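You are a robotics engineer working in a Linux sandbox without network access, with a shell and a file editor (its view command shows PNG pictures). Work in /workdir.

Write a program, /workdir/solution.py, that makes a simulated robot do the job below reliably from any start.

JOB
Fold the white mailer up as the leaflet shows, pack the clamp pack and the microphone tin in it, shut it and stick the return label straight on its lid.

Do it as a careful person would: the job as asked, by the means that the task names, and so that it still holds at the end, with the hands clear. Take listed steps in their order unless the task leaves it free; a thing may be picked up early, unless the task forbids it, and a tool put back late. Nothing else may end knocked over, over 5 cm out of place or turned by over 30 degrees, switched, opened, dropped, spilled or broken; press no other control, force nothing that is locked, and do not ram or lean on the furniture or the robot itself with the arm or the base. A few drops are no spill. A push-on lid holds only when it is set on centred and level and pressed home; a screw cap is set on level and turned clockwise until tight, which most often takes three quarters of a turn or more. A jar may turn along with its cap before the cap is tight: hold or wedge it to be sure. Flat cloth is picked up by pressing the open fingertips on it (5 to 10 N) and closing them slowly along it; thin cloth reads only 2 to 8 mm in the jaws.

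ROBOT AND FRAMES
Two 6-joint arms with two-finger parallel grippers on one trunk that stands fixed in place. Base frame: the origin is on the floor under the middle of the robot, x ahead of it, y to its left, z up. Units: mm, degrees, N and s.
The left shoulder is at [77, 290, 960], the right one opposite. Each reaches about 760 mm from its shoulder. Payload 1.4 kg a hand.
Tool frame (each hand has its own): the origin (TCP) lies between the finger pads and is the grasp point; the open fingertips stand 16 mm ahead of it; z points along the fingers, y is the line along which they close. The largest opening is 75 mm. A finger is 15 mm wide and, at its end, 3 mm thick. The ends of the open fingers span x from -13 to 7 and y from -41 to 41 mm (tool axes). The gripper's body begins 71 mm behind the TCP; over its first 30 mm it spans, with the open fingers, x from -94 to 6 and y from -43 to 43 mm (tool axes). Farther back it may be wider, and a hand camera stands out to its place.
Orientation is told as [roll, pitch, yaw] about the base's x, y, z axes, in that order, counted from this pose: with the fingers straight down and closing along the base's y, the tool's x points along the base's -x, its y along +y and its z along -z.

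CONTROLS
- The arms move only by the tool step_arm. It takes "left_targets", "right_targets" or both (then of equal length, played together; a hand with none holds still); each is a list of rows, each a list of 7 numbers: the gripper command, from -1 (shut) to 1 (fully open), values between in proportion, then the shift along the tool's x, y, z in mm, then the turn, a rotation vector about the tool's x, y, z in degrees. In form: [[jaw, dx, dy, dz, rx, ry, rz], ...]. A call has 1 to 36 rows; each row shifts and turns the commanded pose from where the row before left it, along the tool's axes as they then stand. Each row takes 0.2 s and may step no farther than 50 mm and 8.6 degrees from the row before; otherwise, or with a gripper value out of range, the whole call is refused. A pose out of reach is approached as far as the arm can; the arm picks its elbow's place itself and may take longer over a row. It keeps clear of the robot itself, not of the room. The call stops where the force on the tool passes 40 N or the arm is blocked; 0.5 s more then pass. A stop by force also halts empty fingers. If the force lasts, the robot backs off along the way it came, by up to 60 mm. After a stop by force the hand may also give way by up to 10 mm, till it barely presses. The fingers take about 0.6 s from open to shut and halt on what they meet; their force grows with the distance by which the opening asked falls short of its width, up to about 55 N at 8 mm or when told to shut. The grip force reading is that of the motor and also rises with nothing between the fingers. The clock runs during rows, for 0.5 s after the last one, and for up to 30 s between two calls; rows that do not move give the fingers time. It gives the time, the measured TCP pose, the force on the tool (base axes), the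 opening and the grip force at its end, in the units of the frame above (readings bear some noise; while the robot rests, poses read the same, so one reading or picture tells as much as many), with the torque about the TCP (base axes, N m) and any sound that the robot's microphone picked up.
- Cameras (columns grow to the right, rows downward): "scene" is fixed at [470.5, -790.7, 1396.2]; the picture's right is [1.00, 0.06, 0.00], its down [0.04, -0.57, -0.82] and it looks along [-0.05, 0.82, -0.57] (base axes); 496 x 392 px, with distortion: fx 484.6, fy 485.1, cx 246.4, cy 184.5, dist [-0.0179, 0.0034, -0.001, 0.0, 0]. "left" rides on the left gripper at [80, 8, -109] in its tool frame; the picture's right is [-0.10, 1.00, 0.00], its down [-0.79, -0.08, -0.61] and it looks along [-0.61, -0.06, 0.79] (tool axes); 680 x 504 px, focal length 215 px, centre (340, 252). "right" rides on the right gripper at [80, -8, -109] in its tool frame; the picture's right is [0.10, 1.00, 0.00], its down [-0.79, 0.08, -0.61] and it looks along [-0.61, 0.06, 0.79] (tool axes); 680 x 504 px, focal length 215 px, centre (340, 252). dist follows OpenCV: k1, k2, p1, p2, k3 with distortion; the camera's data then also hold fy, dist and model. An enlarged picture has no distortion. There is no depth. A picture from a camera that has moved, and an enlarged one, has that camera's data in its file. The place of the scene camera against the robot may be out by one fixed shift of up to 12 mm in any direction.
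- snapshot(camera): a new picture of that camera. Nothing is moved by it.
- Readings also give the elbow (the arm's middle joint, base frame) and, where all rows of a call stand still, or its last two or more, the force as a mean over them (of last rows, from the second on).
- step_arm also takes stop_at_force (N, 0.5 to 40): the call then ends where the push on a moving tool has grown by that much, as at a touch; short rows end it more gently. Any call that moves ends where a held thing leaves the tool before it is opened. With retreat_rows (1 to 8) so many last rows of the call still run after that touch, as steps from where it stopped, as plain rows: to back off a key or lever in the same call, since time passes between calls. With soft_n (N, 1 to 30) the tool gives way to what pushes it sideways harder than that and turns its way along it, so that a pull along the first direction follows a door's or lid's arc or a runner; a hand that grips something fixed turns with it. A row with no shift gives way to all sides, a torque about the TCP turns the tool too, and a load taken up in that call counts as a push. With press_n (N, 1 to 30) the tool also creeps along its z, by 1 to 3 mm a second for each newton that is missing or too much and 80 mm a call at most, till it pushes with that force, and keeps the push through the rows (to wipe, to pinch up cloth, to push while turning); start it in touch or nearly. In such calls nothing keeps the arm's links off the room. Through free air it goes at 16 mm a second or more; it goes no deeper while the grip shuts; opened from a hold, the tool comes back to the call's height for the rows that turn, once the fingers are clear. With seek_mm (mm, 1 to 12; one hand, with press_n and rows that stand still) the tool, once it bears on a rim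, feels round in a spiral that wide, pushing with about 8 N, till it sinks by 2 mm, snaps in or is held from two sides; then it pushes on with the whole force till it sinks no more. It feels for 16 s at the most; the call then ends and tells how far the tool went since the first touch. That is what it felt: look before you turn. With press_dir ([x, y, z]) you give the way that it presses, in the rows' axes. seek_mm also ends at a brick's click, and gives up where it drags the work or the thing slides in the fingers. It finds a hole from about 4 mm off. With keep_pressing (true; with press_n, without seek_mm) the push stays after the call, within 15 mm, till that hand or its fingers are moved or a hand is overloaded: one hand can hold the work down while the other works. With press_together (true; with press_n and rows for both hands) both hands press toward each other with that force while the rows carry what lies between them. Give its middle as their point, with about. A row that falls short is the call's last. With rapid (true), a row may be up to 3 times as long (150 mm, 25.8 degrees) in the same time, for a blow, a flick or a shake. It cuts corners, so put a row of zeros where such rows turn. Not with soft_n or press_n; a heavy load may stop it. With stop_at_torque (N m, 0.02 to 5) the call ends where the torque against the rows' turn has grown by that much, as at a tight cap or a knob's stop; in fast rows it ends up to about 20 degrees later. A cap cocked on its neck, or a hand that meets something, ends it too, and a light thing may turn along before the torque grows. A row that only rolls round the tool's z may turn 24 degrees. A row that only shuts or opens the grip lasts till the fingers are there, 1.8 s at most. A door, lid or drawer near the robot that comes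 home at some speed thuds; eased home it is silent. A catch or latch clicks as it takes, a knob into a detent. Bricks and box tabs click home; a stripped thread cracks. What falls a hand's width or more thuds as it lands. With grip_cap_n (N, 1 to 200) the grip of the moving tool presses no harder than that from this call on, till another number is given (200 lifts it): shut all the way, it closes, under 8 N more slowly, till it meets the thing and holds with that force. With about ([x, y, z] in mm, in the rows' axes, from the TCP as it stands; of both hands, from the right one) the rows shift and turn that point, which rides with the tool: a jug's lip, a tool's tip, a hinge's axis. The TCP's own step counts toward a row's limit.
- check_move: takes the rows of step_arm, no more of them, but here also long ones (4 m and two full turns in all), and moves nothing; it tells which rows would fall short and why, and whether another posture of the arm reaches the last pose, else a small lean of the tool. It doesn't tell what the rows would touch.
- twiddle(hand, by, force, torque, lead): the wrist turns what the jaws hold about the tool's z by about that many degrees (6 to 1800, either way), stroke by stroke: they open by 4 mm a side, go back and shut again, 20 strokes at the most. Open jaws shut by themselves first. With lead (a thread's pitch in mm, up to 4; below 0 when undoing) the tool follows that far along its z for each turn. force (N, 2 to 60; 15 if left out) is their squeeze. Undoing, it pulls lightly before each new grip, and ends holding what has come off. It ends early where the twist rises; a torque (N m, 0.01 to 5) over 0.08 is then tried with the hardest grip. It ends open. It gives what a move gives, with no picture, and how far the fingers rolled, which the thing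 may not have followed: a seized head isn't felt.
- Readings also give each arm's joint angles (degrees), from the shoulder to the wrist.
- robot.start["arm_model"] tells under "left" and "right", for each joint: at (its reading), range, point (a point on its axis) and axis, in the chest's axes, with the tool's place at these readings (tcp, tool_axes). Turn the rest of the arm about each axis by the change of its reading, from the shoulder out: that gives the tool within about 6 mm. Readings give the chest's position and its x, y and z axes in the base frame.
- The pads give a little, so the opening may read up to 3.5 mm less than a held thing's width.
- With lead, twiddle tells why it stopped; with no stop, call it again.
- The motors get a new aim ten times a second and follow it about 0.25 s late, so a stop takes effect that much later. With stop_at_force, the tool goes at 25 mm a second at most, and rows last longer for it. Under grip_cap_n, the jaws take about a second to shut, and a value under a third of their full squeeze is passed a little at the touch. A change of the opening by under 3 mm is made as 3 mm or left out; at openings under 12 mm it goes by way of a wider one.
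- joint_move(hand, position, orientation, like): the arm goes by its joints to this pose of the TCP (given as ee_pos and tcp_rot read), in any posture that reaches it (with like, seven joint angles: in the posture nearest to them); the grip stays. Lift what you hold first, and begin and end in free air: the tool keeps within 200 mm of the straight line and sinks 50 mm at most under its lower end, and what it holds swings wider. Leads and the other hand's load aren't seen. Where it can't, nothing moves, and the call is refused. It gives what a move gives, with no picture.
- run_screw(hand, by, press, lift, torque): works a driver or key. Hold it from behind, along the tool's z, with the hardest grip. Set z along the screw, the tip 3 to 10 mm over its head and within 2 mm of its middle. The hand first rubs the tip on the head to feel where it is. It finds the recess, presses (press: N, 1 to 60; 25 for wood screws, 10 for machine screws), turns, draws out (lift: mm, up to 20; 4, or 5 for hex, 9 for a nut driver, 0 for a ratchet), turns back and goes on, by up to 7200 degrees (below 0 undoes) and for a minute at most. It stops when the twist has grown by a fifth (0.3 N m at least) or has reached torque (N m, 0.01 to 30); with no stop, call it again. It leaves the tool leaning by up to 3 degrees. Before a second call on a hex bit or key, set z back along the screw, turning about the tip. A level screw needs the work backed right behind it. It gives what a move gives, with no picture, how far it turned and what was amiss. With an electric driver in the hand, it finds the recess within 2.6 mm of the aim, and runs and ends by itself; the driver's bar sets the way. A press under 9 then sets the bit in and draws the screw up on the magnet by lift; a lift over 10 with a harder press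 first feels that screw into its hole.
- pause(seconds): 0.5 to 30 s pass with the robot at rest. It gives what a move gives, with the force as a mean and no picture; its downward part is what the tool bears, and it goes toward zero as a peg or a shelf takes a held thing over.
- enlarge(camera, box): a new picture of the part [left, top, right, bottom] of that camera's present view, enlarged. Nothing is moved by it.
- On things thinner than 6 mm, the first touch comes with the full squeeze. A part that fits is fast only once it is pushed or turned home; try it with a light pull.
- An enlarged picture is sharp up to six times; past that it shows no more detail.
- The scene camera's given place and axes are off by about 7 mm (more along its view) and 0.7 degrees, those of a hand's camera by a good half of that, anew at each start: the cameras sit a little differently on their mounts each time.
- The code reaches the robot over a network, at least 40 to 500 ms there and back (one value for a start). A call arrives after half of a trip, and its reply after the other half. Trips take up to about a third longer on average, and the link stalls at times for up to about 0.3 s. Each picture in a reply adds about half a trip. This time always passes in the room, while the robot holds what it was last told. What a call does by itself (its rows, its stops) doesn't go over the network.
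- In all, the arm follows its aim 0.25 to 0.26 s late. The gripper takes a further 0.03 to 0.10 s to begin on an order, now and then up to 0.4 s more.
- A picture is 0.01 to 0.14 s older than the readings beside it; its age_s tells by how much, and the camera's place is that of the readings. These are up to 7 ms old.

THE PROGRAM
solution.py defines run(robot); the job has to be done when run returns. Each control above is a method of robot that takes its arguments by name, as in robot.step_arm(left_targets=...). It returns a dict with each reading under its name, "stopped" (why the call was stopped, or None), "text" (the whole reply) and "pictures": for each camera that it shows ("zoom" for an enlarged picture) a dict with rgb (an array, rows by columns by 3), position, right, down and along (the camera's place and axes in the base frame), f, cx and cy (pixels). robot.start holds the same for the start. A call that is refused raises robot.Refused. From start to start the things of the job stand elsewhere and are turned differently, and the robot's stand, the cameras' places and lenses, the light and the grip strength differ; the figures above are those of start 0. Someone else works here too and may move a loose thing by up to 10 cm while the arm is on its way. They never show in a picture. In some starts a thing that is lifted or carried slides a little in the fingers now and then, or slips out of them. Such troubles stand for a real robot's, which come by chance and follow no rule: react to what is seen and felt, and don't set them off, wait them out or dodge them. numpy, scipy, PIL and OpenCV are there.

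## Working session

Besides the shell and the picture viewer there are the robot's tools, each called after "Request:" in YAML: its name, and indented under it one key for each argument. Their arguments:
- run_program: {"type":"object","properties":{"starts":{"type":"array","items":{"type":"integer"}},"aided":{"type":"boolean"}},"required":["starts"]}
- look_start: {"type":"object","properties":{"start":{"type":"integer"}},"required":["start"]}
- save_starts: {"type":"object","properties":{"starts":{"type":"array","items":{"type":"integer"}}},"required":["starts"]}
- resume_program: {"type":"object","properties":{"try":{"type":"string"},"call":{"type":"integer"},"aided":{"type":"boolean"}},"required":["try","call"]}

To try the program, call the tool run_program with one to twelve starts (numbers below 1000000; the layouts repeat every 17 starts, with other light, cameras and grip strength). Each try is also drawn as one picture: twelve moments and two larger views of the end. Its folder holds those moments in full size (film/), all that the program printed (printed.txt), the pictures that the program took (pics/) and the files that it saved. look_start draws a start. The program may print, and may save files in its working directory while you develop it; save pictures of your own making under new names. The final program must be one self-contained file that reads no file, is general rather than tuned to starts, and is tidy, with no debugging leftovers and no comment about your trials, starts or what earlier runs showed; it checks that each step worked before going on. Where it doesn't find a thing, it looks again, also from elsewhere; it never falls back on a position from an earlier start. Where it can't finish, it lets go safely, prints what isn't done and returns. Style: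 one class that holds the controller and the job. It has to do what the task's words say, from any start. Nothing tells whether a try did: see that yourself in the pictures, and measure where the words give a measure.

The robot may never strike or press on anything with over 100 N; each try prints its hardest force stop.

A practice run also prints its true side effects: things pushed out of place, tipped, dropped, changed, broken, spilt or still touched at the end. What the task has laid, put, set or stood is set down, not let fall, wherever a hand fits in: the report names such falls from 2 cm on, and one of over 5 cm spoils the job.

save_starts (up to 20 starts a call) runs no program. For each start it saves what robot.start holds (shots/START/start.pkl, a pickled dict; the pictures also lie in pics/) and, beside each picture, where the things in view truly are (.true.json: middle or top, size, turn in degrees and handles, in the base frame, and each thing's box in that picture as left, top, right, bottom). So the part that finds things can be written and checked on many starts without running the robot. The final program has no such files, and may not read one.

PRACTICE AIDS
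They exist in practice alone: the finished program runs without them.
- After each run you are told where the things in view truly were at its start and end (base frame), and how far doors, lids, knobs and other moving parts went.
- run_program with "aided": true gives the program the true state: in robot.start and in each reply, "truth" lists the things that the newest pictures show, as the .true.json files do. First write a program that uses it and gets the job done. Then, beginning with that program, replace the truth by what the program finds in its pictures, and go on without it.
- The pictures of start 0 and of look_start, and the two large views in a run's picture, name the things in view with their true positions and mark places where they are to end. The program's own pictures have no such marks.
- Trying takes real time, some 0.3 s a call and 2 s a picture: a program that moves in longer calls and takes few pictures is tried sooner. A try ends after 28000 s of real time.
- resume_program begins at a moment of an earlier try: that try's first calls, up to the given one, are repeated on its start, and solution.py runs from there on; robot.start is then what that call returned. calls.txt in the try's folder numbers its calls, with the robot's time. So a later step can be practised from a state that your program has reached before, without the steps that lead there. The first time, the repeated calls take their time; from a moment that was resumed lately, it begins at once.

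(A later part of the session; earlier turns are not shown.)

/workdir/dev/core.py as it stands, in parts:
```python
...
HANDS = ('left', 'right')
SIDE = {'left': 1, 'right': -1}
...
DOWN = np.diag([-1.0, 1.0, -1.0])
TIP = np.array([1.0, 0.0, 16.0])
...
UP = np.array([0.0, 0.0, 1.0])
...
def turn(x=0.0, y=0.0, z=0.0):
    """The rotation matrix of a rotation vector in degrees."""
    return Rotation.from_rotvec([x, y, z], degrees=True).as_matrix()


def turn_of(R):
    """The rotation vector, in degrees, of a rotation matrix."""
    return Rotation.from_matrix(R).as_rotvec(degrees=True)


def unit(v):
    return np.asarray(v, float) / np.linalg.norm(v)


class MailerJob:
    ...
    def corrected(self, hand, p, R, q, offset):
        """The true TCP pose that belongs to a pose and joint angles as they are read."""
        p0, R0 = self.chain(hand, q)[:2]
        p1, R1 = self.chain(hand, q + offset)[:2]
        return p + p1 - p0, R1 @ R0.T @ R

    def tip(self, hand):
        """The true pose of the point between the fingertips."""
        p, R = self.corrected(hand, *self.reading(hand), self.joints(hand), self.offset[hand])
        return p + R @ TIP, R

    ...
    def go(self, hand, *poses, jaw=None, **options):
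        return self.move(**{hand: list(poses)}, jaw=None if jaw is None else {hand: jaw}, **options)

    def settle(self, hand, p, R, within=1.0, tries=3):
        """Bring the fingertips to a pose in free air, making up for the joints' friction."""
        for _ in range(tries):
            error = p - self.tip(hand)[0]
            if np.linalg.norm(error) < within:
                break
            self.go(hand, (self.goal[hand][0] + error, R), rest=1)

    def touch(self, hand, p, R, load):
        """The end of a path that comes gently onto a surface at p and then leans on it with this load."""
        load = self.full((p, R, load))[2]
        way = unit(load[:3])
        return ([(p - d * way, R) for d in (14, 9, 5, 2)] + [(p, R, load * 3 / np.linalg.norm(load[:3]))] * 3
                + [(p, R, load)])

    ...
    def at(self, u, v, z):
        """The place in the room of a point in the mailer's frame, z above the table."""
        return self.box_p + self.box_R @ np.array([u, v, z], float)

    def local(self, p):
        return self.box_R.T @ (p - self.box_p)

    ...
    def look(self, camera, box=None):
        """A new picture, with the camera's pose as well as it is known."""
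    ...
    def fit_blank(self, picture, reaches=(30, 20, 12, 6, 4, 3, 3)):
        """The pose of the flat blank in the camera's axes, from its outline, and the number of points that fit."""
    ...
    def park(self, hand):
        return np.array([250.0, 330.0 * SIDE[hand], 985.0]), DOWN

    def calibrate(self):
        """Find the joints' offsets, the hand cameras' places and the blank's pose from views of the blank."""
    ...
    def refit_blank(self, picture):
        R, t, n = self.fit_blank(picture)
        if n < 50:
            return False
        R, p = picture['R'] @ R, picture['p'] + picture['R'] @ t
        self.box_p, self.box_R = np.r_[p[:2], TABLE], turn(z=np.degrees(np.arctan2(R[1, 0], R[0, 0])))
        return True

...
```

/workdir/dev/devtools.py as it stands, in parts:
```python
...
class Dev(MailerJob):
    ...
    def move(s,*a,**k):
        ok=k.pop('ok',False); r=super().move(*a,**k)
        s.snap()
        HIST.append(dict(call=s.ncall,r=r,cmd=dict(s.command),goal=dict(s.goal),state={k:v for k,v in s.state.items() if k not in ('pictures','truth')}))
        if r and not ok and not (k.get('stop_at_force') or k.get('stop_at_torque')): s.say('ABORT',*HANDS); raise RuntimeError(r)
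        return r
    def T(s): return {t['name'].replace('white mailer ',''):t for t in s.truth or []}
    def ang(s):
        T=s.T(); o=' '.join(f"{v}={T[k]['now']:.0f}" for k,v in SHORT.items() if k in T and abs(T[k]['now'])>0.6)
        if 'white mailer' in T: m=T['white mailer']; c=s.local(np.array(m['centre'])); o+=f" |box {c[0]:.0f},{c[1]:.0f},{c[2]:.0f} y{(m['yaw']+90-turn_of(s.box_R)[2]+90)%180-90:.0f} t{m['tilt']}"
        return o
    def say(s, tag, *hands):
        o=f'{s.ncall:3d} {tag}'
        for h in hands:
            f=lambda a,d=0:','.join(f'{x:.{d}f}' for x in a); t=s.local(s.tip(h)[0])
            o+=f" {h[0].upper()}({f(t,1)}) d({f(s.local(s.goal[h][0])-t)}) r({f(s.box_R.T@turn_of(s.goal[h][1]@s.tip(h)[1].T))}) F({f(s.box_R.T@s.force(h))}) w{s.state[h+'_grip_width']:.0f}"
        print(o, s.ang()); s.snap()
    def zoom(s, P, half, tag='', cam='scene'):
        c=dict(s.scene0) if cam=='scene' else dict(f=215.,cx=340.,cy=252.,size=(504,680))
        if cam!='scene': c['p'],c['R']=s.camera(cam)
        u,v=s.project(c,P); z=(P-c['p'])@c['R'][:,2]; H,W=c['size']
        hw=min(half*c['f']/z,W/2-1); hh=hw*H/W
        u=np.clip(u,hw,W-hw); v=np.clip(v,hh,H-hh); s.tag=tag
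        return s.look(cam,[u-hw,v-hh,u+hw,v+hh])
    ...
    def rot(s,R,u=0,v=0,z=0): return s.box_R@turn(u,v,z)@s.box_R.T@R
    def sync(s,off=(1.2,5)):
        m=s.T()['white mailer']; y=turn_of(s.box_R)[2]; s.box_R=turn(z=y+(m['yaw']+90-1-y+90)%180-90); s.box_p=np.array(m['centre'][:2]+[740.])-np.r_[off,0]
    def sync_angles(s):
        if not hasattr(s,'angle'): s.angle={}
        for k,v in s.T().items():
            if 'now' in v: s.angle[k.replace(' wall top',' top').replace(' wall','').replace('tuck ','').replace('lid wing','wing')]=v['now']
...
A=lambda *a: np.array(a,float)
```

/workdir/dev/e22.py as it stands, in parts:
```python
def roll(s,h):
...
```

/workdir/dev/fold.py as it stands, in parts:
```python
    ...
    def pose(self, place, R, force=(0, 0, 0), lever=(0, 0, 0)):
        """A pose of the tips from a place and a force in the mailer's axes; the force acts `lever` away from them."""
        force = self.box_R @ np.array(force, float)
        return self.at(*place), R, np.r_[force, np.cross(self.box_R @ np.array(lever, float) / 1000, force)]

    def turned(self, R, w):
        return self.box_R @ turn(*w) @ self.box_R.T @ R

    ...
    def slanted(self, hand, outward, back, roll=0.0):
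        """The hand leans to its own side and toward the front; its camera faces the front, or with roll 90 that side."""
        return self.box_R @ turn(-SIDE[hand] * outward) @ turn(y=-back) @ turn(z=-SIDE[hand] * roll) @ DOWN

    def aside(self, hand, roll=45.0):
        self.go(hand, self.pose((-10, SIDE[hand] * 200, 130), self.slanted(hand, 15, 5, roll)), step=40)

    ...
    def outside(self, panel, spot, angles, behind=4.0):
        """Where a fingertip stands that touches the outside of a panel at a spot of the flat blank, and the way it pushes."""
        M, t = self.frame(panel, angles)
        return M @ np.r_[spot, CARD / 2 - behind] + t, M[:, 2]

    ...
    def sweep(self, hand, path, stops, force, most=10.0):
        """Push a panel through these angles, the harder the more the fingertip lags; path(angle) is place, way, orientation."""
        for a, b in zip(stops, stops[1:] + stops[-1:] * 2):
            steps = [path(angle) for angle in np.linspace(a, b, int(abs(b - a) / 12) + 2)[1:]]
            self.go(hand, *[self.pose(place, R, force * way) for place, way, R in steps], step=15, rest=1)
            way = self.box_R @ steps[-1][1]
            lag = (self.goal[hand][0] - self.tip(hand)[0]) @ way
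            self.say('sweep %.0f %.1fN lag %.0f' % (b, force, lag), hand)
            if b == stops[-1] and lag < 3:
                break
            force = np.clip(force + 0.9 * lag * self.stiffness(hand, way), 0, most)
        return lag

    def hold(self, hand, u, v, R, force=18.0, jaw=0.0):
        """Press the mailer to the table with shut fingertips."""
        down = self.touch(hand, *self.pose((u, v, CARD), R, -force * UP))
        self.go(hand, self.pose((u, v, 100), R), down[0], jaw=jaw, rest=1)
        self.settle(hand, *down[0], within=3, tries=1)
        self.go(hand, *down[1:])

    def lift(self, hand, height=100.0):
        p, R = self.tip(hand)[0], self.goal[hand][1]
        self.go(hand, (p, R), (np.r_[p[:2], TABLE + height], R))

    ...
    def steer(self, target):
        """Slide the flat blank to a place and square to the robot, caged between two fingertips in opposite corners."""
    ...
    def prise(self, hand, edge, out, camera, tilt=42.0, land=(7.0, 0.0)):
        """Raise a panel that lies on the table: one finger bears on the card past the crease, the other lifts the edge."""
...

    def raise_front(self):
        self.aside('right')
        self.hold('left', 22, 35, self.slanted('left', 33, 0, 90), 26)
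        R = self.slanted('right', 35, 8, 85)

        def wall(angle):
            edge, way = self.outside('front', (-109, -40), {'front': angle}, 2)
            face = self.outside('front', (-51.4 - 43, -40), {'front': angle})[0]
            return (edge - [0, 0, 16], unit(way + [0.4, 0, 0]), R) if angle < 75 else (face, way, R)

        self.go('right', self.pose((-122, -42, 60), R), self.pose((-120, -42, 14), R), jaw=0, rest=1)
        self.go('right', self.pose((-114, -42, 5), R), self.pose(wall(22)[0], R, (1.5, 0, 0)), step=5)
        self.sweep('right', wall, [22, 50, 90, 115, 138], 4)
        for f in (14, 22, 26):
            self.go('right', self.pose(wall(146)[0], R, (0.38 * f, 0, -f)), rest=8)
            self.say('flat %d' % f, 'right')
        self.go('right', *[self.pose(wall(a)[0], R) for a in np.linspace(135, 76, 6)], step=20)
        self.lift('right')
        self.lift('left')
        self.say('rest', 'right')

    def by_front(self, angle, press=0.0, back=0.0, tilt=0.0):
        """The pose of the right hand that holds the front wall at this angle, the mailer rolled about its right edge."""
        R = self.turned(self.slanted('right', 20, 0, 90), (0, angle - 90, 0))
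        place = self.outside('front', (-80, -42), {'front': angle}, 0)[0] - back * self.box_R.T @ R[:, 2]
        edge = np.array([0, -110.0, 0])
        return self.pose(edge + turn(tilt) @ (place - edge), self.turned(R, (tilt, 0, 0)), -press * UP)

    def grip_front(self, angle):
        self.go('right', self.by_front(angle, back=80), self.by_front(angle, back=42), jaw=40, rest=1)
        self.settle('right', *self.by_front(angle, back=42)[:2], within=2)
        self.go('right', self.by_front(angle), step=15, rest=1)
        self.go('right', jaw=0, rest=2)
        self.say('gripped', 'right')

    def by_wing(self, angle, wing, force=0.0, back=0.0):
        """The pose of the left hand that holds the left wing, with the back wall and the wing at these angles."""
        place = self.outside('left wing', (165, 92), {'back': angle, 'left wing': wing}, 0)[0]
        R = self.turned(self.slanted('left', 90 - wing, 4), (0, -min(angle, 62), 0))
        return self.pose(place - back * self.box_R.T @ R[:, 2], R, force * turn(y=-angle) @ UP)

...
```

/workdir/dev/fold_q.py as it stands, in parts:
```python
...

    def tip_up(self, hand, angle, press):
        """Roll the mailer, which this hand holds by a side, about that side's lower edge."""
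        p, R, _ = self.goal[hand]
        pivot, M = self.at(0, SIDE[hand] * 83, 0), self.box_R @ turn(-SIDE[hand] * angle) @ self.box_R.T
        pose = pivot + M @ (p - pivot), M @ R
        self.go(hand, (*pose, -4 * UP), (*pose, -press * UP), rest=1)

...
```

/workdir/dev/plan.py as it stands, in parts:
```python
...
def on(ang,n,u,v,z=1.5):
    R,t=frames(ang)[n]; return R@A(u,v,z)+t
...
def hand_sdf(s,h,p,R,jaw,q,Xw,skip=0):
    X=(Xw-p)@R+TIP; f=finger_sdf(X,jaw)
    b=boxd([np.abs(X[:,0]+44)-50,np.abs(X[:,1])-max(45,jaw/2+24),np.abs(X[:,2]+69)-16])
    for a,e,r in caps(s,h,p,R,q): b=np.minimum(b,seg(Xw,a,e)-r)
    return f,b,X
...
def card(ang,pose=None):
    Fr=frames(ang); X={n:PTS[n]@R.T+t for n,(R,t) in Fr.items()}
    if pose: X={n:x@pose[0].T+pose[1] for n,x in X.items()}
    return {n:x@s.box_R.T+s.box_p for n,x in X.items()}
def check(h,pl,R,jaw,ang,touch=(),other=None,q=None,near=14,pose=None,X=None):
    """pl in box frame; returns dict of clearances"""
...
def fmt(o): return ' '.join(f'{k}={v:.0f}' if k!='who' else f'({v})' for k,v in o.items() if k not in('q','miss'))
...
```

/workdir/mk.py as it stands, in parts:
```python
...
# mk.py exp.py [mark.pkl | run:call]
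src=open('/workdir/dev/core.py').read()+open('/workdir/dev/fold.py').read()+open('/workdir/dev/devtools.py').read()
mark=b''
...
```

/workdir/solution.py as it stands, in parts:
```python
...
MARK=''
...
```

Request:
run_program:
  starts: [1,2,10]
  aided: true

```text
start 1: the program ran to its end; ended at 126 s after 66 calls; force stops 0; side effects: none; picture: runs/056_start1/film.png
truly, at the start (base frame, mm): white mailer middle [376.0, 15.0, 741.0], turned -129.0 degrees; clamp pack middle [419.0, 340.0, 752.0], turned 113.0 degrees; white mailer inside top [379.0, 13.0, 743.0], turned -129.0 degrees; microphone tin middle [328.0, 309.0, 752.0], turned 109.0 degrees; return label middle [355.0, -299.0, 815.0], turned -92.0 degrees; white mailer right outer wall middle [305.0, -72.0, 741.0], turned to -0.0 degrees (shut 90.0, open 0.0); white mailer right wall top middle [285.0, -97.0, 741.0], turned to -0.0 degrees (shut 90.0, open 0.0); white mailer right front ear middle [250.0, -15.0, 741.0], turned to -0.0 degrees (shut 90.0, open 0.0); white mailer right inner wall middle [266.0, -121.0, 741.0], turned to -0.0 degrees (shut 90.0, open 0.0); loan tray middle [373.0, 324.0, 744.0], turned 109.0 degrees; white mailer right back ear middle [372.0, -114.0, 741.0], turned to 0.0 degrees (shut 90.0, open 0.0); white mailer front wall middle [314.0, 65.0, 741.0], turned to 0.0 degrees (shut 90.0, open 0.0); white mailer left front ear middle [379.0, 144.0, 741.0], turned to -0.0 degrees (shut 90.0, open 0.0); white mailer back wall middle [438.0, -35.0, 741.0], turned to -0.0 degrees (shut 90.0, open 0.0); white mailer left inner wall middle [486.0, 151.0, 741.0], turned to -0.0 degrees (shut 90.0, open 0.0); white mailer left wall top middle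 [466.0, 127.0, 741.0], turned to -0.0 degrees (shut 90.0, open 0.0)
truly, at the end (base frame, mm): white mailer middle [388.0, 24.0, 742.0], turned -89.0 degrees; clamp pack middle [419.0, 340.0, 752.0], turned 113.0 degrees; white mailer inside top [392.0, 24.0, 743.0], turned -89.0 degrees; return label middle [355.0, -299.0, 815.0], turned -92.0 degrees; white mailer front wall middle [326.0, 23.0, 768.0], turned to 67.6 degrees (shut 90.0, open 0.0); white mailer right front ear middle [328.0, -79.0, 767.0], turned to 1.4 degrees (shut 90.0, open 0.0); white mailer left front ear middle [325.0, 125.0, 766.0], turned to -1.2 degrees (shut 90.0, open 0.0); white mailer left outer wall middle [387.0, 136.0, 742.0], turned to 0.0 degrees (shut 90.0, open 0.0); white mailer left wall top middle [386.0, 168.0, 742.0], turned to 0.0 degrees (shut 90.0, open 0.0); white mailer left back ear middle [465.0, 127.0, 742.0], turned to 0.0 degrees (shut 90.0, open 0.0); white mailer back wall middle [468.0, 25.0, 741.0], turned to -0.0 degrees (shut 90.0, open 0.0); white mailer right outer wall middle [390.0, -88.0, 742.0], turned to 0.0 degrees (shut 90.0, open 0.0); white mailer left inner wall middle [386.0, 199.0, 742.0], turned to 0.0 degrees (shut 90.0, open 0.0); white mailer right wall top middle [390.0, -120.0, 742.0], turned to 0.0 degrees (shut 90.0, open 0.0); white mailer right inner wall middle [391.0, -151.0, 742.0], turned to 0.0 degrees (shut 90.0, open 0.0); white mailer left lid wing middle [546.0, 119.0, 742.0], turned to 0.0 degrees (shut 90.0, open 0.0)
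truly, parts that move: white mailer right outer wall turns from 90 (shut) to 0 (open) degrees: -0 at the start, -0 to -0 on the way, 0 at the end; white mailer right wall top turns from 90 (shut) to 0 (open) degrees: -0 at the start, -0 to -0 on the way, 0 at the end; white mailer right front ear turns from 90 (shut) to 0 (open) degrees: -0 at the start, -0 to 1.8 on the way, 1.4 at the end; white mailer right inner wall turns from 90 (shut) to 0 (open) degrees: -0 at the start, -0 to -0 on the way, 0 at the end; white mailer right back ear turns from 90 (shut) to 0 (open) degrees: 0 at the start, 0 to 0.5 on the way, 0.4 at the end; white mailer front wall turns from 90 (shut) to 0 (open) degrees: 0 at the start, 0 to 127.4 on the way, 67.6 at the end; white mailer left front ear turns from 90 (shut) to 0 (open) degrees: -0 at the start, -1.2 to 0.1 on the way, -1.2 at the end; white mailer back wall turns from 90 (shut) to 0 (open) degrees: -0 at the start, -0 to -0 on the way, -0 at the end
calibrated on 15 views to 0.5 mm [  2.3  -0.8  -0.1  -2.9  -0.1   4.1   2.7  -3.5   1.4   0.2  -0.   -0.3  -2.5   0.    0.1   3.8   2.3   1.2   0.2   5.   -1.5   0.2   0.3   0.    4.8 -17.   -3.1]
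 39 steered L(-128.7,75.3,1.5) d(-9,-15,-1) r(-3,2,-0) F(3,6,3) w0 R(131.4,-54.8,-0.1) d(-12,-3,1) r(-1,2,0) F(-2,-5,3) w0  |box -11,23,2 y41 t0
True [15.7  0.5  0. ] [ 0.  0. -3.]
 41 at  |box -7,18,1 y3 t0
 46 pinch 0.35 30N 10N R(-83.2,-52.0,-4.6) d(12,7,6) r(2,-2,-0) F(-1,1,28) w69  |box -7,18,1 y3 t0
 47 tilt 14N R(-69.2,-49.4,18.0) d(4,4,9) r(2,0,-1) F(-5,-1,28) w53 F=46 |box -6,18,2 y3 t0
 49 prised F=20 |box -4,18,2 y3 t0
 56 sweep 50 4.0N lag 0 R(-89.4,-40.0,26.5) d(-1,0,2) r(0,0,0) F(-4,-1,-1) w0 F=41 |box 1,5,1 y1 t0
 57 sweep 90 4.0N lag 1 R(-56.4,-41.7,45.3) d(1,2,-1) r(0,0,0) F(-5,-2,1) w0 F=80 |box 1,5,1 y1 t0
 58 sweep 115 4.2N lag 0 R(-36.9,-41.0,42.5) d(0,1,-0) r(0,1,0) F(-5,-0,2) w0 F=103 |box 1,5,1 y1 t0
 59 sweep 138 4.2N lag 4 R(-28.9,-40.3,32.7) d(7,0,1) r(0,-1,0) F(-6,-1,4) w0 F=122 |box 1,5,1 y1 t0
 60 sweep 138 5.8N lag 1 R(-25.9,-40.7,30.9) d(4,1,2) r(0,-1,0) F(-6,-1,4) w0 F=127 |box 1,5,1 y1 t0
 61 flat 14 R(-47.4,-63.9,2.6) d(29,24,26) r(6,-6,0) F(-5,1,6) w0 F=108 LFe=-1 RFe=2 |box 1,5,1 y1 t0
 62 flat 22 R(-48.2,-65.7,0.7) d(30,26,28) r(6,-6,0) F(-7,2,15) w0 F=108 LFe=-1 RFe=2 |box 1,5,1 y1 t0
 63 flat 26 R(-48.5,-66.1,0.2) d(30,26,29) r(6,-6,1) F(-7,3,17) w0 F=108 LFe=-1 RFe=2 |box 1,5,1 y1 t0
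 66 rest R(-69.0,-43.4,94.4) d(1,1,6) r(0,-0,-0) F(-0,-0,-2) w0 F=68 LFe=-1 RFe=1 |box 1,5,2 y2 t0

start 2: the program ran to its end; ended at 65 s after 41 calls; force stops 1, the hardest at 40 N; side effects: none; picture: runs/056_start2/film.png
truly, at the start (base frame, mm): white mailer middle [449.0, 70.0, 741.0], turned -39.0 degrees; clamp pack middle [466.0, 389.0, 752.0], turned 70.0 degrees; white mailer inside top [451.0, 73.0, 743.0], turned -39.0 degrees; microphone tin middle [379.0, 428.0, 752.0], turned 66.0 degrees; return label middle [463.0, -249.0, 815.0], turned -74.0 degrees; white mailer left inner wall middle [313.0, 180.0, 741.0], turned to -0.0 degrees (shut 90.0, open 0.0); white mailer left wall top middle [337.0, 161.0, 741.0], turned to -0.0 degrees (shut 90.0, open 0.0); white mailer left outer wall middle [362.0, 140.0, 741.0], turned to -0.0 degrees (shut 90.0, open 0.0); white mailer left back ear middle [419.0, 195.0, 741.0], turned to 0.0 degrees (shut 90.0, open 0.0); white mailer left front ear middle [320.0, 73.0, 741.0], turned to -0.0 degrees (shut 90.0, open 0.0); white mailer front wall middle [398.0, 8.0, 741.0], turned to 0.0 degrees (shut 90.0, open 0.0); white mailer left lid wing middle [477.0, 252.0, 741.0], turned to 0.0 degrees (shut 90.0, open 0.0); white mailer back wall middle [499.0, 132.0, 741.0], turned to -0.0 degrees (shut 90.0, open 0.0); white mailer right front ear middle [479.0, -56.0, 741.0], turned to -0.0 degrees (shut 90.0, open 0.0); loan tray middle [422.0, 409.0, 744.0], turned 66.0 degrees; white mailer lid middle [549.0, 193.0, 741.0], turned to -0.0 degrees (shut 90.0, open 0.0)
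truly, at the end (base frame, mm): white mailer middle [449.0, 70.0, 741.0], turned -39.0 degrees; clamp pack middle [466.0, 389.0, 752.0], turned 70.0 degrees; white mailer inside top [451.0, 73.0, 743.0], turned -39.0 degrees; microphone tin middle [379.0, 428.0, 752.0], turned 66.0 degrees; return label middle [463.0, -249.0, 815.0], turned -74.0 degrees; white mailer right front ear middle [479.0, -56.0, 741.0], turned to -0.0 degrees (shut 90.0, open 0.0); white mailer left back ear middle [419.0, 195.0, 741.0], turned to 0.0 degrees (shut 90.0, open 0.0); white mailer right wall top middle [560.0, -21.0, 741.0], turned to -0.0 degrees (shut 90.0, open 0.0); white mailer left wall top middle [337.0, 161.0, 741.0], turned to -0.0 degrees (shut 90.0, open 0.0); white mailer right inner wall middle [584.0, -40.0, 741.0], turned to -0.0 degrees (shut 90.0, open 0.0); white mailer left inner wall middle [313.0, 180.0, 741.0], turned to -0.0 degrees (shut 90.0, open 0.0); white mailer right outer wall middle [536.0, -1.0, 741.0], turned to -0.0 degrees (shut 90.0, open 0.0); white mailer left outer wall middle [362.0, 140.0, 741.0], turned to -0.0 degrees (shut 90.0, open 0.0); white mailer left lid wing middle [477.0, 252.0, 741.0], turned to 0.0 degrees (shut 90.0, open 0.0); white plug middle [669.0, -105.0, 746.0], turned -179.0 degrees; white mailer back wall middle [499.0, 132.0, 741.0], turned to -0.0 degrees (shut 90.0, open 0.0)
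truly, parts that move: white mailer left inner wall turns from 90 (shut) to 0 (open) degrees: -0 at the start, -0 to -0 on the way, -0 at the end; white mailer left wall top turns from 90 (shut) to 0 (open) degrees: -0 at the start, -0 to -0 on the way, -0 at the end; white mailer left outer wall turns from 90 (shut) to 0 (open) degrees: -0 at the start, -0 to -0 on the way, -0 at the end; white mailer left back ear turns from 90 (shut) to 0 (open) degrees: 0 at the start, 0 to 0 on the way, 0 at the end; white mailer left front ear turns from 90 (shut) to 0 (open) degrees: -0 at the start, -0 to -0 on the way, -0 at the end; white mailer front wall turns from 90 (shut) to 0 (open) degrees: 0 at the start, 0 to 0 on the way, 0 at the end; white mailer left lid wing turns from 90 (shut) to 0 (open) degrees: 0 at the start, 0 to 0 on the way, 0 at the end; white mailer back wall turns from 90 (shut) to 0 (open) degrees: -0 at the start, -0 to -0 on the way, -0 at the end
calibrated on 16 views to 0.6 mm [ 0.9 -0.3  0.   1.8  1.3  2.4  1.2 -3.5  4.2 -0.1 -0.  -0.2 -0.4 -0.  -0.3  3.5  0.9 -2.4  7.  -1.5 -1.4  0.1 -0.  -0.3 -6.6 -3.9 -0.6]
   ! 41 stopped in row 5 (right hand): the force on the tool passed its limit at 40 N (the readings are from after the stop); the commanded pose is now the measured one
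 41 ABORT L(71.8,151.3,1.6) d(0,0,0) r(0,0,0) F(-1,-1,-1) w0 R(-71.4,-152.0,1.3) d(0,0,0) r(0,0,0) F(-4,1,1) w0  |box 7,-3,1 y1 t0
ERR stopped in row 5 (right hand): the force on the tool passed its limit at 40 N (the readings are from after the stop); the commanded pose is now the measured one ['experiment:714', 'steer:479', 'move:649']

start 10: the program ran to its end; ended at 58 s after 36 calls; force stops 0; side effects: none; picture: runs/056_start10/film.png
truly, at the start (base frame, mm): white mailer middle [249.0, 96.0, 741.0], turned -105.0 degrees; clamp pack middle [449.0, 230.0, 752.0], turned -3.0 degrees; white mailer inside top [253.0, 95.0, 743.0], turned -105.0 degrees; microphone tin middle [461.0, 325.0, 752.0], turned -7.0 degrees; return label middle [330.0, -317.0, 815.0], turned -68.0 degrees; white mailer right back ear middle [299.0, -23.0, 741.0], turned to 0.0 degrees (shut 90.0, open 0.0); white mailer right outer wall middle [221.0, -13.0, 741.0], turned to -0.0 degrees (shut 90.0, open 0.0); white mailer right wall top middle [213.0, -43.0, 741.0], turned to -0.0 degrees (shut 90.0, open 0.0); white mailer right inner wall middle [205.0, -73.0, 741.0], turned to -0.0 degrees (shut 90.0, open 0.0); white mailer right lid wing middle [379.0, -34.0, 741.0], turned to 0.0 degrees (shut 90.0, open 0.0); white mailer back wall middle [326.0, 76.0, 741.0], turned to -0.0 degrees (shut 90.0, open 0.0); white mailer left wall top middle [285.0, 235.0, 741.0], turned to -0.0 degrees (shut 90.0, open 0.0); white mailer right front ear middle [147.0, 17.0, 741.0], turned to -0.0 degrees (shut 90.0, open 0.0); white mailer left inner wall middle [293.0, 265.0, 741.0], turned to -0.0 degrees (shut 90.0, open 0.0); white mailer left outer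 wall middle [277.0, 204.0, 741.0], turned to -0.0 degrees (shut 90.0, open 0.0); white mailer left back ear middle [351.0, 175.0, 741.0], turned to 0.0 degrees (shut 90.0, open 0.0)
truly, at the end (base frame, mm): white mailer middle [249.0, 96.0, 741.0], turned -105.0 degrees; clamp pack middle [449.0, 230.0, 752.0], turned -3.0 degrees; white mailer inside top [253.0, 95.0, 743.0], turned -105.0 degrees; microphone tin middle [461.0, 325.0, 752.0], turned -7.0 degrees; return label middle [330.0, -317.0, 815.0], turned -68.0 degrees; white mailer left inner wall middle [293.0, 265.0, 741.0], turned to -0.0 degrees (shut 90.0, open 0.0); white mailer left front ear middle [199.0, 215.0, 741.0], turned to -0.0 degrees (shut 90.0, open 0.0); white mailer left wall top middle [285.0, 235.0, 741.0], turned to -0.0 degrees (shut 90.0, open 0.0); white mailer left outer wall middle [277.0, 204.0, 741.0], turned to -0.0 degrees (shut 90.0, open 0.0); label feeder middle [367.0, -302.0, 777.0], turned -68.0 degrees; white mailer right inner wall middle [205.0, -73.0, 741.0], turned to -0.0 degrees (shut 90.0, open 0.0); white mailer left back ear middle [351.0, 175.0, 741.0], turned to 0.0 degrees (shut 90.0, open 0.0); white mailer front wall middle [172.0, 116.0, 741.0], turned to 0.0 degrees (shut 90.0, open 0.0); white mailer right wall top middle [213.0, -43.0, 741.0], turned to -0.0 degrees (shut 90.0, open 0.0); white mailer right back ear middle [299.0, -23.0, 741.0], turned to 0.0 degrees (shut 90.0, open 0.0); white mailer right outer wall middle [221.0, -13.0, 741.0], turned to -0.0 degrees (shut 90.0, open 0.0)
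truly, parts that move: white mailer right back ear turns from 90 (shut) to 0 (open) degrees: 0 at the start, 0 to 0 on the way, 0 at the end; white mailer right outer wall turns from 90 (shut) to 0 (open) degrees: -0 at the start, -0 to -0 on the way, -0 at the end; white mailer right wall top turns from 90 (shut) to 0 (open) degrees: -0 at the start, -0 to -0 on the way, -0 at the end; white mailer right inner wall turns from 90 (shut) to 0 (open) degrees: -0 at the start, -0 to -0 on the way, -0 at the end; white mailer right lid wing turns from 90 (shut) to 0 (open) degrees: 0 at the start, 0 to 0 on the way, 0 at the end; white mailer back wall turns from 90 (shut) to 0 (open) degrees: -0 at the start, -0 to -0 on the way, -0 at the end; white mailer left wall top turns from 90 (shut) to 0 (open) degrees: -0 at the start, -0 to -0 on the way, -0 at the end; white mailer right front ear turns from 90 (shut) to 0 (open) degrees: -0 at the start, -0 to -0 on the way, -0 at the end
calibrated on 16 views to 0.6 mm [ 0.4 -0.8  0.4  0.1  0.3 -0.3 -3.9 -3.3  1.8 -0.2 -0.1  0.2 -1.8  0.   0.5  2.4 -1.2  4.8  7.8 -1.  -1.5  0.   0.2  0.5  0.6 -0.6 -0.3]
   ! 36 left hand out of reach, approached as far as the arm can: row 7 (row 7: the arm would meet the robot's body; short by 29.0 mm and 2.0 degrees)
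 36 ABORT L(-68.2,172.2,116.3) d(0,0,0) r(0,0,0) F(0,0,1) w0 R(93.0,-267.6,144.0) d(0,0,0) r(0,0,0) F(-0,-0,2) w0  |box -1,0,1 y0 t0
ERR out of reach ['experiment:714', 'steer:476', 'move:649']
```

```bash
cd /workdir
cat hist.py; python3 - <<'E'
import pickle,numpy as np
np.set_printoptions(precision=1,suppress=True,linewidth=200)
H,arm=pickle.load(open('runs/056_start2/hist.pkl','rb'))
for h in H[-6:]:
    st=h['state']; print(h['call'],st['time'],'R',st['right_ee_pos'],st['right_tcp_rot'],st['right_ft_force'],'cmd',h['cmd']['right'][0],'goal',h['goal']['right'][0], st['right_joint angles'])
print(arm['left']['axis'],arm['left']['point'],arm['right']['axis'],arm['right']['point'],arm['left']['low'],arm['left']['high'],arm['right']['low'],arm['right']['high'])
E
```

```text
import sys,glob,pickle,numpy as np
np.set_printoptions(precision=1,suppress=True,linewidth=200)
d=sorted(glob.glob('/workdir/runs/'+(sys.argv[1] if sys.argv[1]!='-' else '')+'*'))[-1]
H,arm=pickle.load(open(d+'/hist.pkl','rb'))
for h in H:
    if str(h['call']) in sys.argv[2:]: print(h['call'],h['state']['text'][:1200],'\n cmd',{k:v[0] for k,v in h['cmd'].items()})
36 59.1 R [517.3, -75.2, 774.0] [1.2, -7.2, 23.1] [-6.7, -3.8, 0.9] cmd [517.7 -73.9 771.9] goal [512.2 -85.  755. ] [25.7, 72.4, 0.0, 36.4, 64.0, 89.2, 2.6]
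37 60.1 R [517.7, -75.0, 774.4] [1.2, -7.3, 23.1] [-6.6, -1.6, 0.6] cmd [517.7 -73.9 771.9] goal [512.2 -85.  755. ] [25.7, 72.4, 0.0, 36.3, 64.0, 89.2, 2.6]
38 61.2 R [517.7, -74.9, 774.4] [1.2, -7.3, 23.1] [-6.0, -3.3, 0.2] cmd [517.7 -73.9 771.9] goal [512.2 -85.  755. ] [25.7, 72.4, 0.0, 36.3, 64.0, 89.2, 2.6]
39 62.2 R [517.8, -74.9, 774.4] [1.2, -7.3, 23.1] [-6.5, -3.2, 0.8] cmd [517.7 -73.9 771.9] goal [512.2 -85.  755. ] [25.7, 72.4, 0.0, 36.3, 64.0, 89.2, 2.6]
40 63.2 R [519.4, -74.0, 773.7] [1.2, -7.7, 23.1] [-3.1, -0.3, 1.3] cmd [517.6 -72.8 769.4] goal [512.2 -83.9 752.5] [25.7, 72.5, 0.0, 36.1, 63.6, 89.2, 2.6]
41 64.8 R [519.6, -74.7, 758.3] [1.2, -7.9, 23.1] [-3.5, -2.1, 0.9] cmd [519.6 -74.7 758.3] goal [514.1 -85.8 741.3] [25.6, 73.0, 0.0, 38.8, 60.3, 89.1, 2.5]
[[ 0.   0.  -1. ]
 [ 0.2  1.   0. ]
 [ 0.2  1.   0. ]
 [ 0.2  1.   0. ]
 [ 1.  -0.2  0. ]
 [ 0.   0.   1. ]] [[  59.9  300.1  919. ]
 [  79.3  295.2  959.9]
 [ 126.6  283.2 1219.4]
 [ 370.1  221.6 1196.6]
 [ 408.4  211.9 1122.6]
 [ 370.   221.3 1087.3]] [[ 0.   0.   1. ]
 [-0.7  0.7  0. ]
 [-0.7  0.7  0. ]
 [-0.7  0.7  0. ]
 [-0.7 -0.7 -0. ]
 [-0.   0.  -1. ]] [[  59.9 -299.9  919. ]
 [  73.3 -285.   959.9]
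 [ 146.8 -203.2 1199.9]
 [ 315.4  -15.6 1198.1]
 [ 342.2   14.1 1124.3]
 [ 315.7  -14.9 1088.8]] [-148.  -88.    2.  -88.    2. -118.] [173. 118. 175.  88. 178. 118.] [-148.  -88.    2.  -88.    2. -118.] [173. 118. 175.  88. 178. 118.]
```

```bash
cd /workdir; cat > tmp/cal.py <<'E'
import pickle,sys,numpy as np
exec(open('dev/core.py').read())
np.set_printoptions(precision=1,suppress=True,linewidth=200)
for k in (1,2,10):
    L=pickle.load(open(f'runs/056_start{k}/log.pkl','rb'))
    class Rb: start=pickle.load(open(f'shots/{k}/start.pkl','rb'))
    s=MailerJob(Rb); s.box_p,s.box_R=L[0]['box']; views=[]
    for l in L:
        if np.abs(l['box'][0]-s.box_p).max()>0.01: break
        h=l['cam']; p,R=l['tips'][h]; Rs,ts,n=s.fit_blank(l['pic'])
        if n>60: views.append((h,p-R@TIP,R,l['q'][h],Rs,ts))
    mount,box_p,box_R=dict(s.mount),s.box_p,s.box_R
    for wb,w1 in ((0.02,1.5),(5,1.5),(0.02,5),(0.02,0.3)):
        def errors(x):
            for h,y in zip(HANDS,(x[:12],x[12:24])):
                s.offset[h]=y[:6]+[0,0,0.7,-1.6,0,0]; s.mount[h]=(mount[h][0]+y[6:9],turn(*y[9:])@mount[h][1])
            s.box_p,s.box_R=box_p+[x[24],x[25],0],turn(z=x[26])@box_R
            out=[x*np.r_[np.tile([w1]+[1.5]*2+[0.6]*3+[0.2]*3+[1.5]*3,2),wb,wb,wb*2.5]]
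            for h,p,R,q,Rs,ts in views:
                p,R=s.corrected(h,p,R,q,s.offset[h]); cp,cR=p+R@s.mount[h][0],R@s.mount[h][1]; M=s.box_R@Rs.T@cR.T
                out.append(np.r_[s.box_p+M@(p-cp-cR@ts)-p,3*turn_of(M)])
            return np.concatenate(out)
        f=least_squares(errors,np.zeros(27),loss='soft_l1',f_scale=2.)
        print(k,wb,w1,len(views),'%.2f'%np.std(f.fun[27:]),f.x)
E
python3 tmp/cal.py
```

```text
1 0.02 1.5 15 0.54 [  2.3  -0.8  -0.1  -2.9  -0.1   4.1   2.7  -3.5   1.4   0.2  -0.   -0.3  -2.5   0.    0.1   3.8   2.3   1.2   0.2   5.   -1.5   0.2   0.3   0.    4.8 -17.   -3.1]
1 5 1.5 15 1.16 [ 1.2 -3.4  4.3 -4.6  0.4  5.6  1.6 -1.5 -1.7  0.4 -0.2 -0.4 -0.5  1.5 -2.5  4.6  2.1  0.6  0.5  5.8 -0.4  0.3  0.4 -0.1  0.  -0.1 -0.3]
1 0.02 5 15 0.64 [  1.7  -1.3   0.7  -3.2  -0.3   3.9   2.7  -3.7   0.7   0.1  -0.1  -0.3  -2.    0.5  -0.7   4.1   2.4   1.5   0.3   4.8  -1.1   0.2   0.3   0.1   4.6 -12.3  -2.8]
1 0.02 0.3 15 0.53 [  2.5  -0.7  -0.3  -2.9  -0.1   4.2   2.7  -3.4   1.6   0.2  -0.   -0.3  -2.7  -0.1   0.3   3.7   2.2   1.1   0.2   5.   -1.7   0.2   0.3  -0.    4.8 -18.5  -3.1]
2 0.02 1.5 16 0.56 [ 0.9 -0.3  0.   1.8  1.3  2.4  1.2 -3.5  4.2 -0.1 -0.  -0.2 -0.4 -0.  -0.3  3.5  0.9 -2.4  7.  -1.5 -1.4  0.1 -0.  -0.3 -6.6 -3.9 -0.6]
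2 5 1.5 16 0.78 [ 0.1  0.3 -1.   2.1  1.3  2.1  1.2 -3.8  4.5 -0.1  0.  -0.1 -0.6  1.6 -3.3  4.6  0.8 -3.   6.3 -0.4 -1.2  0.1  0.2 -0.4 -0.2 -0.1 -0. ]
2 0.02 5 16 0.59 [ 0.6 -0.5  0.4  1.6  1.2  2.2  1.2 -3.6  4.  -0.1 -0.1 -0.2 -0.1  0.2 -0.8  3.7  1.  -2.3  6.8 -1.4 -1.3  0.1  0.  -0.3 -6.8 -1.5 -0.5]
2 0.02 0.3 16 0.56 [ 1.  -0.3 -0.1  1.8  1.3  2.4  1.2 -3.4  4.3 -0.1 -0.  -0.2 -0.4 -0.1 -0.1  3.5  0.9 -2.4  7.  -1.5 -1.4  0.1 -0.  -0.3 -6.5 -4.5 -0.6]
10 0.02 1.5 16 0.61 [ 0.4 -0.8  0.4  0.1  0.3 -0.3 -3.9 -3.3  1.8 -0.2 -0.1  0.2 -1.8  0.   0.5  2.4 -1.2  4.8  7.8 -1.  -1.5  0.   0.2  0.5  0.6 -0.6 -0.3]
10 5 1.5 16 0.63 [ 0.4 -1.   0.6  0.   0.4 -0.  -4.  -3.2  1.5 -0.2 -0.1  0.1 -1.7  0.1  0.4  2.5 -1.2  4.6  7.8 -0.9 -1.3  0.   0.2  0.5  0.   0.  -0. ]
10 0.02 5 16 0.64 [ 0.2 -1.2  0.9 -0.1  0.3 -0.4 -4.2 -3.3  1.  -0.2 -0.1  0.2 -1.4  0.2  0.2  2.5 -1.1  5.1  7.8 -1.3 -1.5 -0.   0.2  0.5 -0.6  1.4 -0.3]
10 0.02 0.3 16 0.62 [ 0.4 -0.7  0.2  0.1  0.4 -0.3 -3.8 -3.4  2.1 -0.2 -0.1  0.2 -1.9 -0.   0.6  2.4 -1.2  4.8  7.8 -1.  -1.5  0.   0.1  0.5  1.  -1.2 -0.4]
```

```bash
cd /workdir; cp dev/fold.py dev/fold_w.py; python3 - <<'E'
s=open('dev/fold.py').read()
s=s[:s.index("    def raise_front(self):")]
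s+='''    def raise_front(self):
        self.aside('right')
        self.hold('left', 22, 35, self.slanted('left', 33, 0, 90), 26)
        R = self.slanted('right', 35, 8, 85)

        def wall(angle):
            edge, way = self.outside('front', (-109, -40), {'front': angle}, 2)
            face = self.outside('front', (-51.4 - 43, -40), {'front': angle})[0]
            return (edge - [0, 0, 16], unit(way + [0.4, 0, 0]), R) if angle < 75 else (face, way, R)

        self.go('right', self.pose((-122, -42, 60), R), self.pose((-120, -42, 14), R), jaw=0, rest=1)
        self.go('right', self.pose((-114, -42, 5), R), self.pose(wall(22)[0], R, (1.5, 0, 0)), step=5)
        force = self.sweep('right', wall, [22, 50, 90, 115, 138], 4)
        for force in np.arange(force + 3, 28, 3.5):
            u, _, z = self.local(self.tip('right')[0])
            place, way, _ = wall(max(135, np.degrees(np.arctan2(z - 1.5, -51.4 - u)) + 9))
            self.go('right', self.pose(place, R, force * way), rest=2)
            self.say('flat %d' % force, 'right')
        self.go('right', self.pose(place, R, force * way), rest=12)
        self.say('flat', 'right')
        self.go('right', *[self.pose(wall(a)[0], R) for a in np.linspace(145, 76, 6)], step=20)
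        self.lift('right')
        self.lift('left')
        self.say('rest', 'right')

    def by_front(self, hand, angle, press=0.0, back=0.0, tilt=0.0):
        """The pose of a hand that holds the front wall at this angle, the mailer rolled about the edge on that hand's side."""
        side = SIDE[hand]
        R = self.turned(self.slanted(hand, 20, 0, 90), (0, angle - 90, 0))
        place = self.outside('front', (-80, side * 42), {'front': angle}, 0)[0] - back * self.box_R.T @ R[:, 2]
        edge, roll = np.array([0, side * 110.0, 0]), (-side * tilt, 0, 0)
        return self.pose(edge + turn(*roll) @ (place - edge), self.turned(R, roll), -press * UP)

    def grip_front(self, hand, angle):
        self.go(hand, self.by_front(hand, angle, back=80), self.by_front(hand, angle, back=42), jaw=40, rest=1)
        self.settle(hand, *self.by_front(hand, angle, back=42)[:2], within=3, tries=1)
        self.go(hand, self.by_front(hand, angle), step=15, rest=1)
        self.go(hand, jaw=0, rest=2)
        self.say('gripped', hand)

    def release_front(self, hand, angle):
        self.go(hand, self.by_front(hand, angle), jaw=30, rest=2)
        self.go(hand, self.by_front(hand, angle, back=45), self.by_front(hand, angle, back=80))

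    def fold_ear(self, hand, end, top=162):
        side, panel = SIDE[hand], '%s %s ear' % (hand, end)
        start = self.angle.get(panel, 0)
        stances = {'front': ([12, 25, 36, 36, 32], [18, 14, 8, -5, -18], [95, 85, 35, 0, 0]),
                   'back': ([50, 50, 50, 42, 25], [-5, -5, 18, 28, 30], [0, 0, 0, 25, 75])}[end]

        def ear(angle, behind=5.0):
            R = self.slanted(hand, *[np.interp(angle, [-40, 0, 60, 110, 160], a) for a in stances])
            return *self.outside(panel, (78 if end == 'back' else -73, side * 116), {**self.angle, panel: angle}, behind), R

        p, _, R = ear(start, 16)
        away = -self.box_R.T @ R[:, 2]
        self.go(hand, self.pose(p + 75 * away + [0, 0, 30], R), self.pose(p + 60 * away, R), self.pose(p, R), jaw=0)
        self.sweep(hand, ear, [start] + [a for a in (10, 60, 120) if a > start + 25] + [top], 1.5, 4)
        p, way, R = ear(top)
        away = -self.box_R.T @ R[:, 2]
        self.go(hand, self.pose(p, R), self.pose(p - 12 * way, R), self.pose(p - 15 * way + 75 * away, R))
        self.say('rest', hand)

    def by_ear(self, wall, ear, lean, force=(0, 0, 0), back=0.0):
        """The pose of the right hand that holds the right back ear; `lean` is its angle to the ear's free end."""
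        R = self.turned(self.slanted('right', 90 - ear, lean), (0, -wall, 0))
        place = self.outside('right back ear', (72, -107), {'back': wall, 'right back ear': ear}, 0)[0]
        return self.pose(place - back * self.box_R.T @ R[:, 2], R, force)

    def lift_back(self):
        """Crease the back wall, lifting it by its right ear; the left hand comes holding the front wall."""
        def astride(lean, v, z, jaw):
            return *self.pose((74, -v, z), self.slanted('right', lean, -12)), jaw

        self.go('left', self.by_front('left', 90, 1, tilt=17), rest=1)
        self.say('tilted', 'left')
        self.go('right', astride(50, 160, 120, 50), astride(50, 145, 52, 50), rest=1)
        self.go('right', astride(50, 100, 48, 50), step=12)
        self.say('astride', 'right')
        self.go('right', astride(45, 98, 58, 0), step=3, rest=3)
        self.say('pinched', 'right')
        self.move([self.by_front('left', 90, 3)], [self.by_ear(0, 70, -12)], step=10, swing=4, rest=1)
        self.say('down', 'left', 'right')
        self.go('right', *[self.by_ear(a, 90, -12, -3 * UP) for a in np.linspace(0, 62, 8)], rest=1)
        self.say('lifted', 'right')
        self.go('right', *[self.by_ear(a, 60, -12) for a in np.linspace(52, 28, 4)])
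        self.go('right', jaw=35, rest=2)
        self.say('rest', 'right')

    def hold_back(self, start):
        """Take the back wall by its right ear and swing it upright."""
        self.go('right', self.by_ear(start, 60, -12 - start), jaw=35, rest=1)
        self.go('right', jaw=0, rest=2)
        self.say('gripped', 'right')
        self.go('right', *[self.by_ear(a, 75, -12 - start, -3 * UP) for a in np.linspace(start, 93, 8)[1:]], rest=1)
        self.say('upright', 'right')
'''
q=open('dev/fold_q.py').read()
s+='\n'+q[q.index("    def tip_up("):]
s=s.replace("        return lag\n","        return force\n")
open('dev/fold.py','w').write(s)
s=open('dev/core.py').read()
s=s.replace("""[(p - d * way, R) for d in (14, 9, 5, 2)] + [(p, R, load * 3 / np.linalg.norm(load[:3]))] * 3
                + [(p, R, load)])""","""[(p - d * way, R) for d in (14, 9, 6, 4, 2, 0)] + [(p, R, load * f / np.linalg.norm(load[:3])) for f in (1, 2, 3, 3)]
                + [(p, R, load)])""")
open('dev/core.py','w').write(s)
s=open('dev/devtools.py').read()
a=s.index("    def sync(s"); b=s.index("    def sync_angles")
s=s[:a]+'''    def true_box(s):
        m=s.T()['white mailer']; g=getattr(s,'gauge',(-1.,A(-1.2-0.2,-5+6.9,0))); c=turn(z=g[0])@np.array(m['centre'])+g[1]
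        return c,m['yaw']+90+g[0],m['tilt']
    def set_gauge(s):
        m=s.T()['white mailer']; d=(turn_of(s.box_R)[2]-m['yaw']-90+90)%180-90; s.gauge=(d,np.r_[(s.box_p-turn(z=d)@np.array(m['centre']))[:2],0])
    def sync(s):
        if 'white mailer' not in s.T(): return
        c,yaw,_=s.true_box(); y=turn_of(s.box_R)[2]; s.box_R=turn(z=y+(yaw-y+90)%180-90); s.box_p=np.r_[c[:2],740.]
'''+s[b:]
a=s.index("        if 'white mailer' in T: m=T"); b=s.index("        return o\n")
s=s[:a]+'''        if 'white mailer' in T: c,y,t=s.true_box(); c=s.local(c); o+=f" |box {c[0]:.0f},{c[1]:.0f},{c[2]:.0f} y{(y-turn_of(s.box_R)[2]+90)%180-90:.0f} t{t}"\n'''+s[b:]
open('dev/devtools.py','w').write(s)
E
cat > dev/e33.py <<'E'
def experiment(s):
    s.angle={}
    if MARK:
        s.steer(A(375,-10,740))
        print(s.refit_blank(s.look('right')),s.box_p,turn_of(s.box_R)); s.say('at')
        s.go('left',s.park('left'))
        for k in range(3):
            if s.prise('right',(-109,-45),(-1,0),(0,-1),44): break
    s.say('prised'); s.sync(); s.raise_front(); s.angle.update({'front':95,'left front ear':-41,'right front ear':-41}); s.aside('left'); s.sync(); s.sync_angles()
    s.grip_front('right',s.angle['front']); s.go('right',s.by_front('right',82,6)); s.angle['front']=82
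    s.fold_ear('left','front'); s.angle['left front ear']=85; s.aside('left',80)
    s.go('right',s.by_front('right',90,2)); s.release_front('right',90); s.angle['front']=90; s.aside('right',0); s.sync()
    s.grip_front('left',90); s.zoom(s.at(0,0,30),200,'front')
    s.lift_back(); s.angle.update({'back':27,'right back ear':50}); s.sync(); s.sync_angles()
    s.hold_back(s.angle['back']); s.angle.update({'back':90,'right back ear':75}); s.zoom(s.at(0,0,30),200,'back')
    s.release_front('left',90); s.aside('left',0); s.sync()
    s.fold_ear('left','back'); s.zoom(s.at(0,0,30),200,'ear')
E
python3 dry.py dev/e33.py 375 -10 0
```

```text
1 __init__:14 ljoint=13
2 __init__:14 rjoint=11
12 raise_front:537 rarm=12
13 raise_front:537 rarm=8
14 raise_front:537 rarm=6
19 raise_front:541 rarm=8
21 raise_front lift:455 larm=5
27 fold_ear:577 larm=4
28 fold_ear sweep:437 larm=9
42 lift_back:597 rjoint=12
46 lift_back:604 rarm=-4 rjoint=12
49 hold_back:612 rbody:Rw=3
51 hold_back:615 rbody:F=2
57 fold_ear sweep:437 lbody:Lw=-13
58 fold_ear sweep:437 lbody:lid=-4
calls 59
```

```bash
cd /workdir; cat > tmp/p4.py <<'E'
exec(open('/workdir/dev/plan.py').read())
import itertools
s.box_p=A(365,-10,740)
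def slanted(h,o,b,r): return turn(-SIDE[h]*o)@turn(y=-b)@turn(z=-SIDE[h]*r)@DOWN
for phi in (0,30,60,90,120,160):
    ang={'F':90,'B':90,'LFe':85,'RFe':-41,'RBe':75,'LBe':phi}; X=card(ang); pl=on(ang,'LBe',80,116,-3.5); out=[]
    ear=X['LBe']; far=ear[np.linalg.norm(ear-s.at(*pl),axis=1)>14]; q=None
    for o,b,r in itertools.product((10,25,40,50,58),(-15,0,15,25,35,45),(-40,0,30,60,90,110)):
        R=slanted('left',o,b,r); c=check('left',pl,R,0,ang,touch=('LBe',),X=X,q=None if q is None else q)
        if c['miss']>1: c=check('left',pl,R,0,ang,touch=('LBe',),X=X)
        if c['miss']<1: q=c['q']
        e=hand_sdf(s,'left',s.at(*pl),R,0,None,far)[0].min()-1.5
        out.append((min(c['card'],c['joint']+5,c['board'],c['table']+8,e*3+6,20),o,b,r,e,fmt(c)))
    out.sort(reverse=True); print(phi,pl,[(int(x[0]),)+x[1:4] for x in out[:14]])
E
python3 tmp/p4.py
```

```text
0 [ 56.4 116.   30.1] [(10, 58, -15, 90), (9, 25, -15, 0), (9, 10, -15, 0), (8, 58, -15, 0), (8, 50, -15, 0), (8, 40, -15, 0), (7, 58, -15, 60), (5, 40, -15, 30), (5, 58, -15, 30), (4, 50, -15, 60), (4, 50, -15, 30), (3, 10, -15, -40), (3, 25, -15, -40), (3, 40, -15, -40)]
30 [ 37.7 113.7  30.1] [(19, 58, -15, 0), (17, 58, -15, 30), (16, 40, -15, -40), (14, 50, -15, 0), (13, 58, 0, 0), (11, 25, -15, -40), (11, 50, 0, 0), (10, 50, -15, 30), (9, 58, 0, 30), (9, 40, 0, -40), (6, 58, 15, 60), (6, 50, 0, -40), (5, 58, 0, 60), (5, 50, 0, 30)]
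60 [ 22.7 102.3  30.1] [(16, 58, 15, 0), (15, 58, 0, 0), (14, 58, 25, 30), (12, 50, 25, -40), (12, 40, 15, -40), (12, 50, 15, -40), (11, 50, 15, 0), (11, 58, 25, 0), (10, 58, -15, 0), (10, 40, 25, -40), (9, 50, 25, 0), (8, 50, 35, -40), (7, 50, 35, 30), (7, 50, 35, 60)]
90 [15.4 85.  30.1] [(8, 58, 15, 90), (8, 58, 25, 0), (8, 50, 15, 90), (7, 58, 25, 90), (7, 50, 25, -40), (7, 58, 15, 0), (7, 40, 25, -40), (6, 50, 35, 60), (6, 58, 35, 0), (6, 58, 15, 110), (6, 50, 35, -40), (5, 50, 15, 110), (5, 58, 35, 30), (5, 40, 35, -40)]
120 [17.7 66.3 30.1] [(6, 40, 15, 110), (5, 50, 15, 110), (5, 50, 15, 90), (5, 58, 15, 90), (4, 58, 15, 110), (2, 50, 15, -40), (2, 40, 15, 90), (1, 40, 25, 110), (1, 10, 45, 0), (1, 40, 25, -40), (1, 25, 35, -40), (0, 25, 25, 110), (0, 25, 35, 110), (0, 25, 45, 30)]
160 [34.4 47.9 30.1] [(6, 10, 35, 90), (5, 10, 25, 110), (4, 25, 25, 110), (3, 25, 35, 90), (3, 25, 25, 90), (3, 10, 25, 90), (2, 40, 25, 90), (1, 40, 45, 60), (1, 25, 45, 60), (1, 50, 35, -40), (1, 40, 25, 110), (0, 50, 45, 60), (0, 58, 25, 90), (0, 50, 25, 90)]
```

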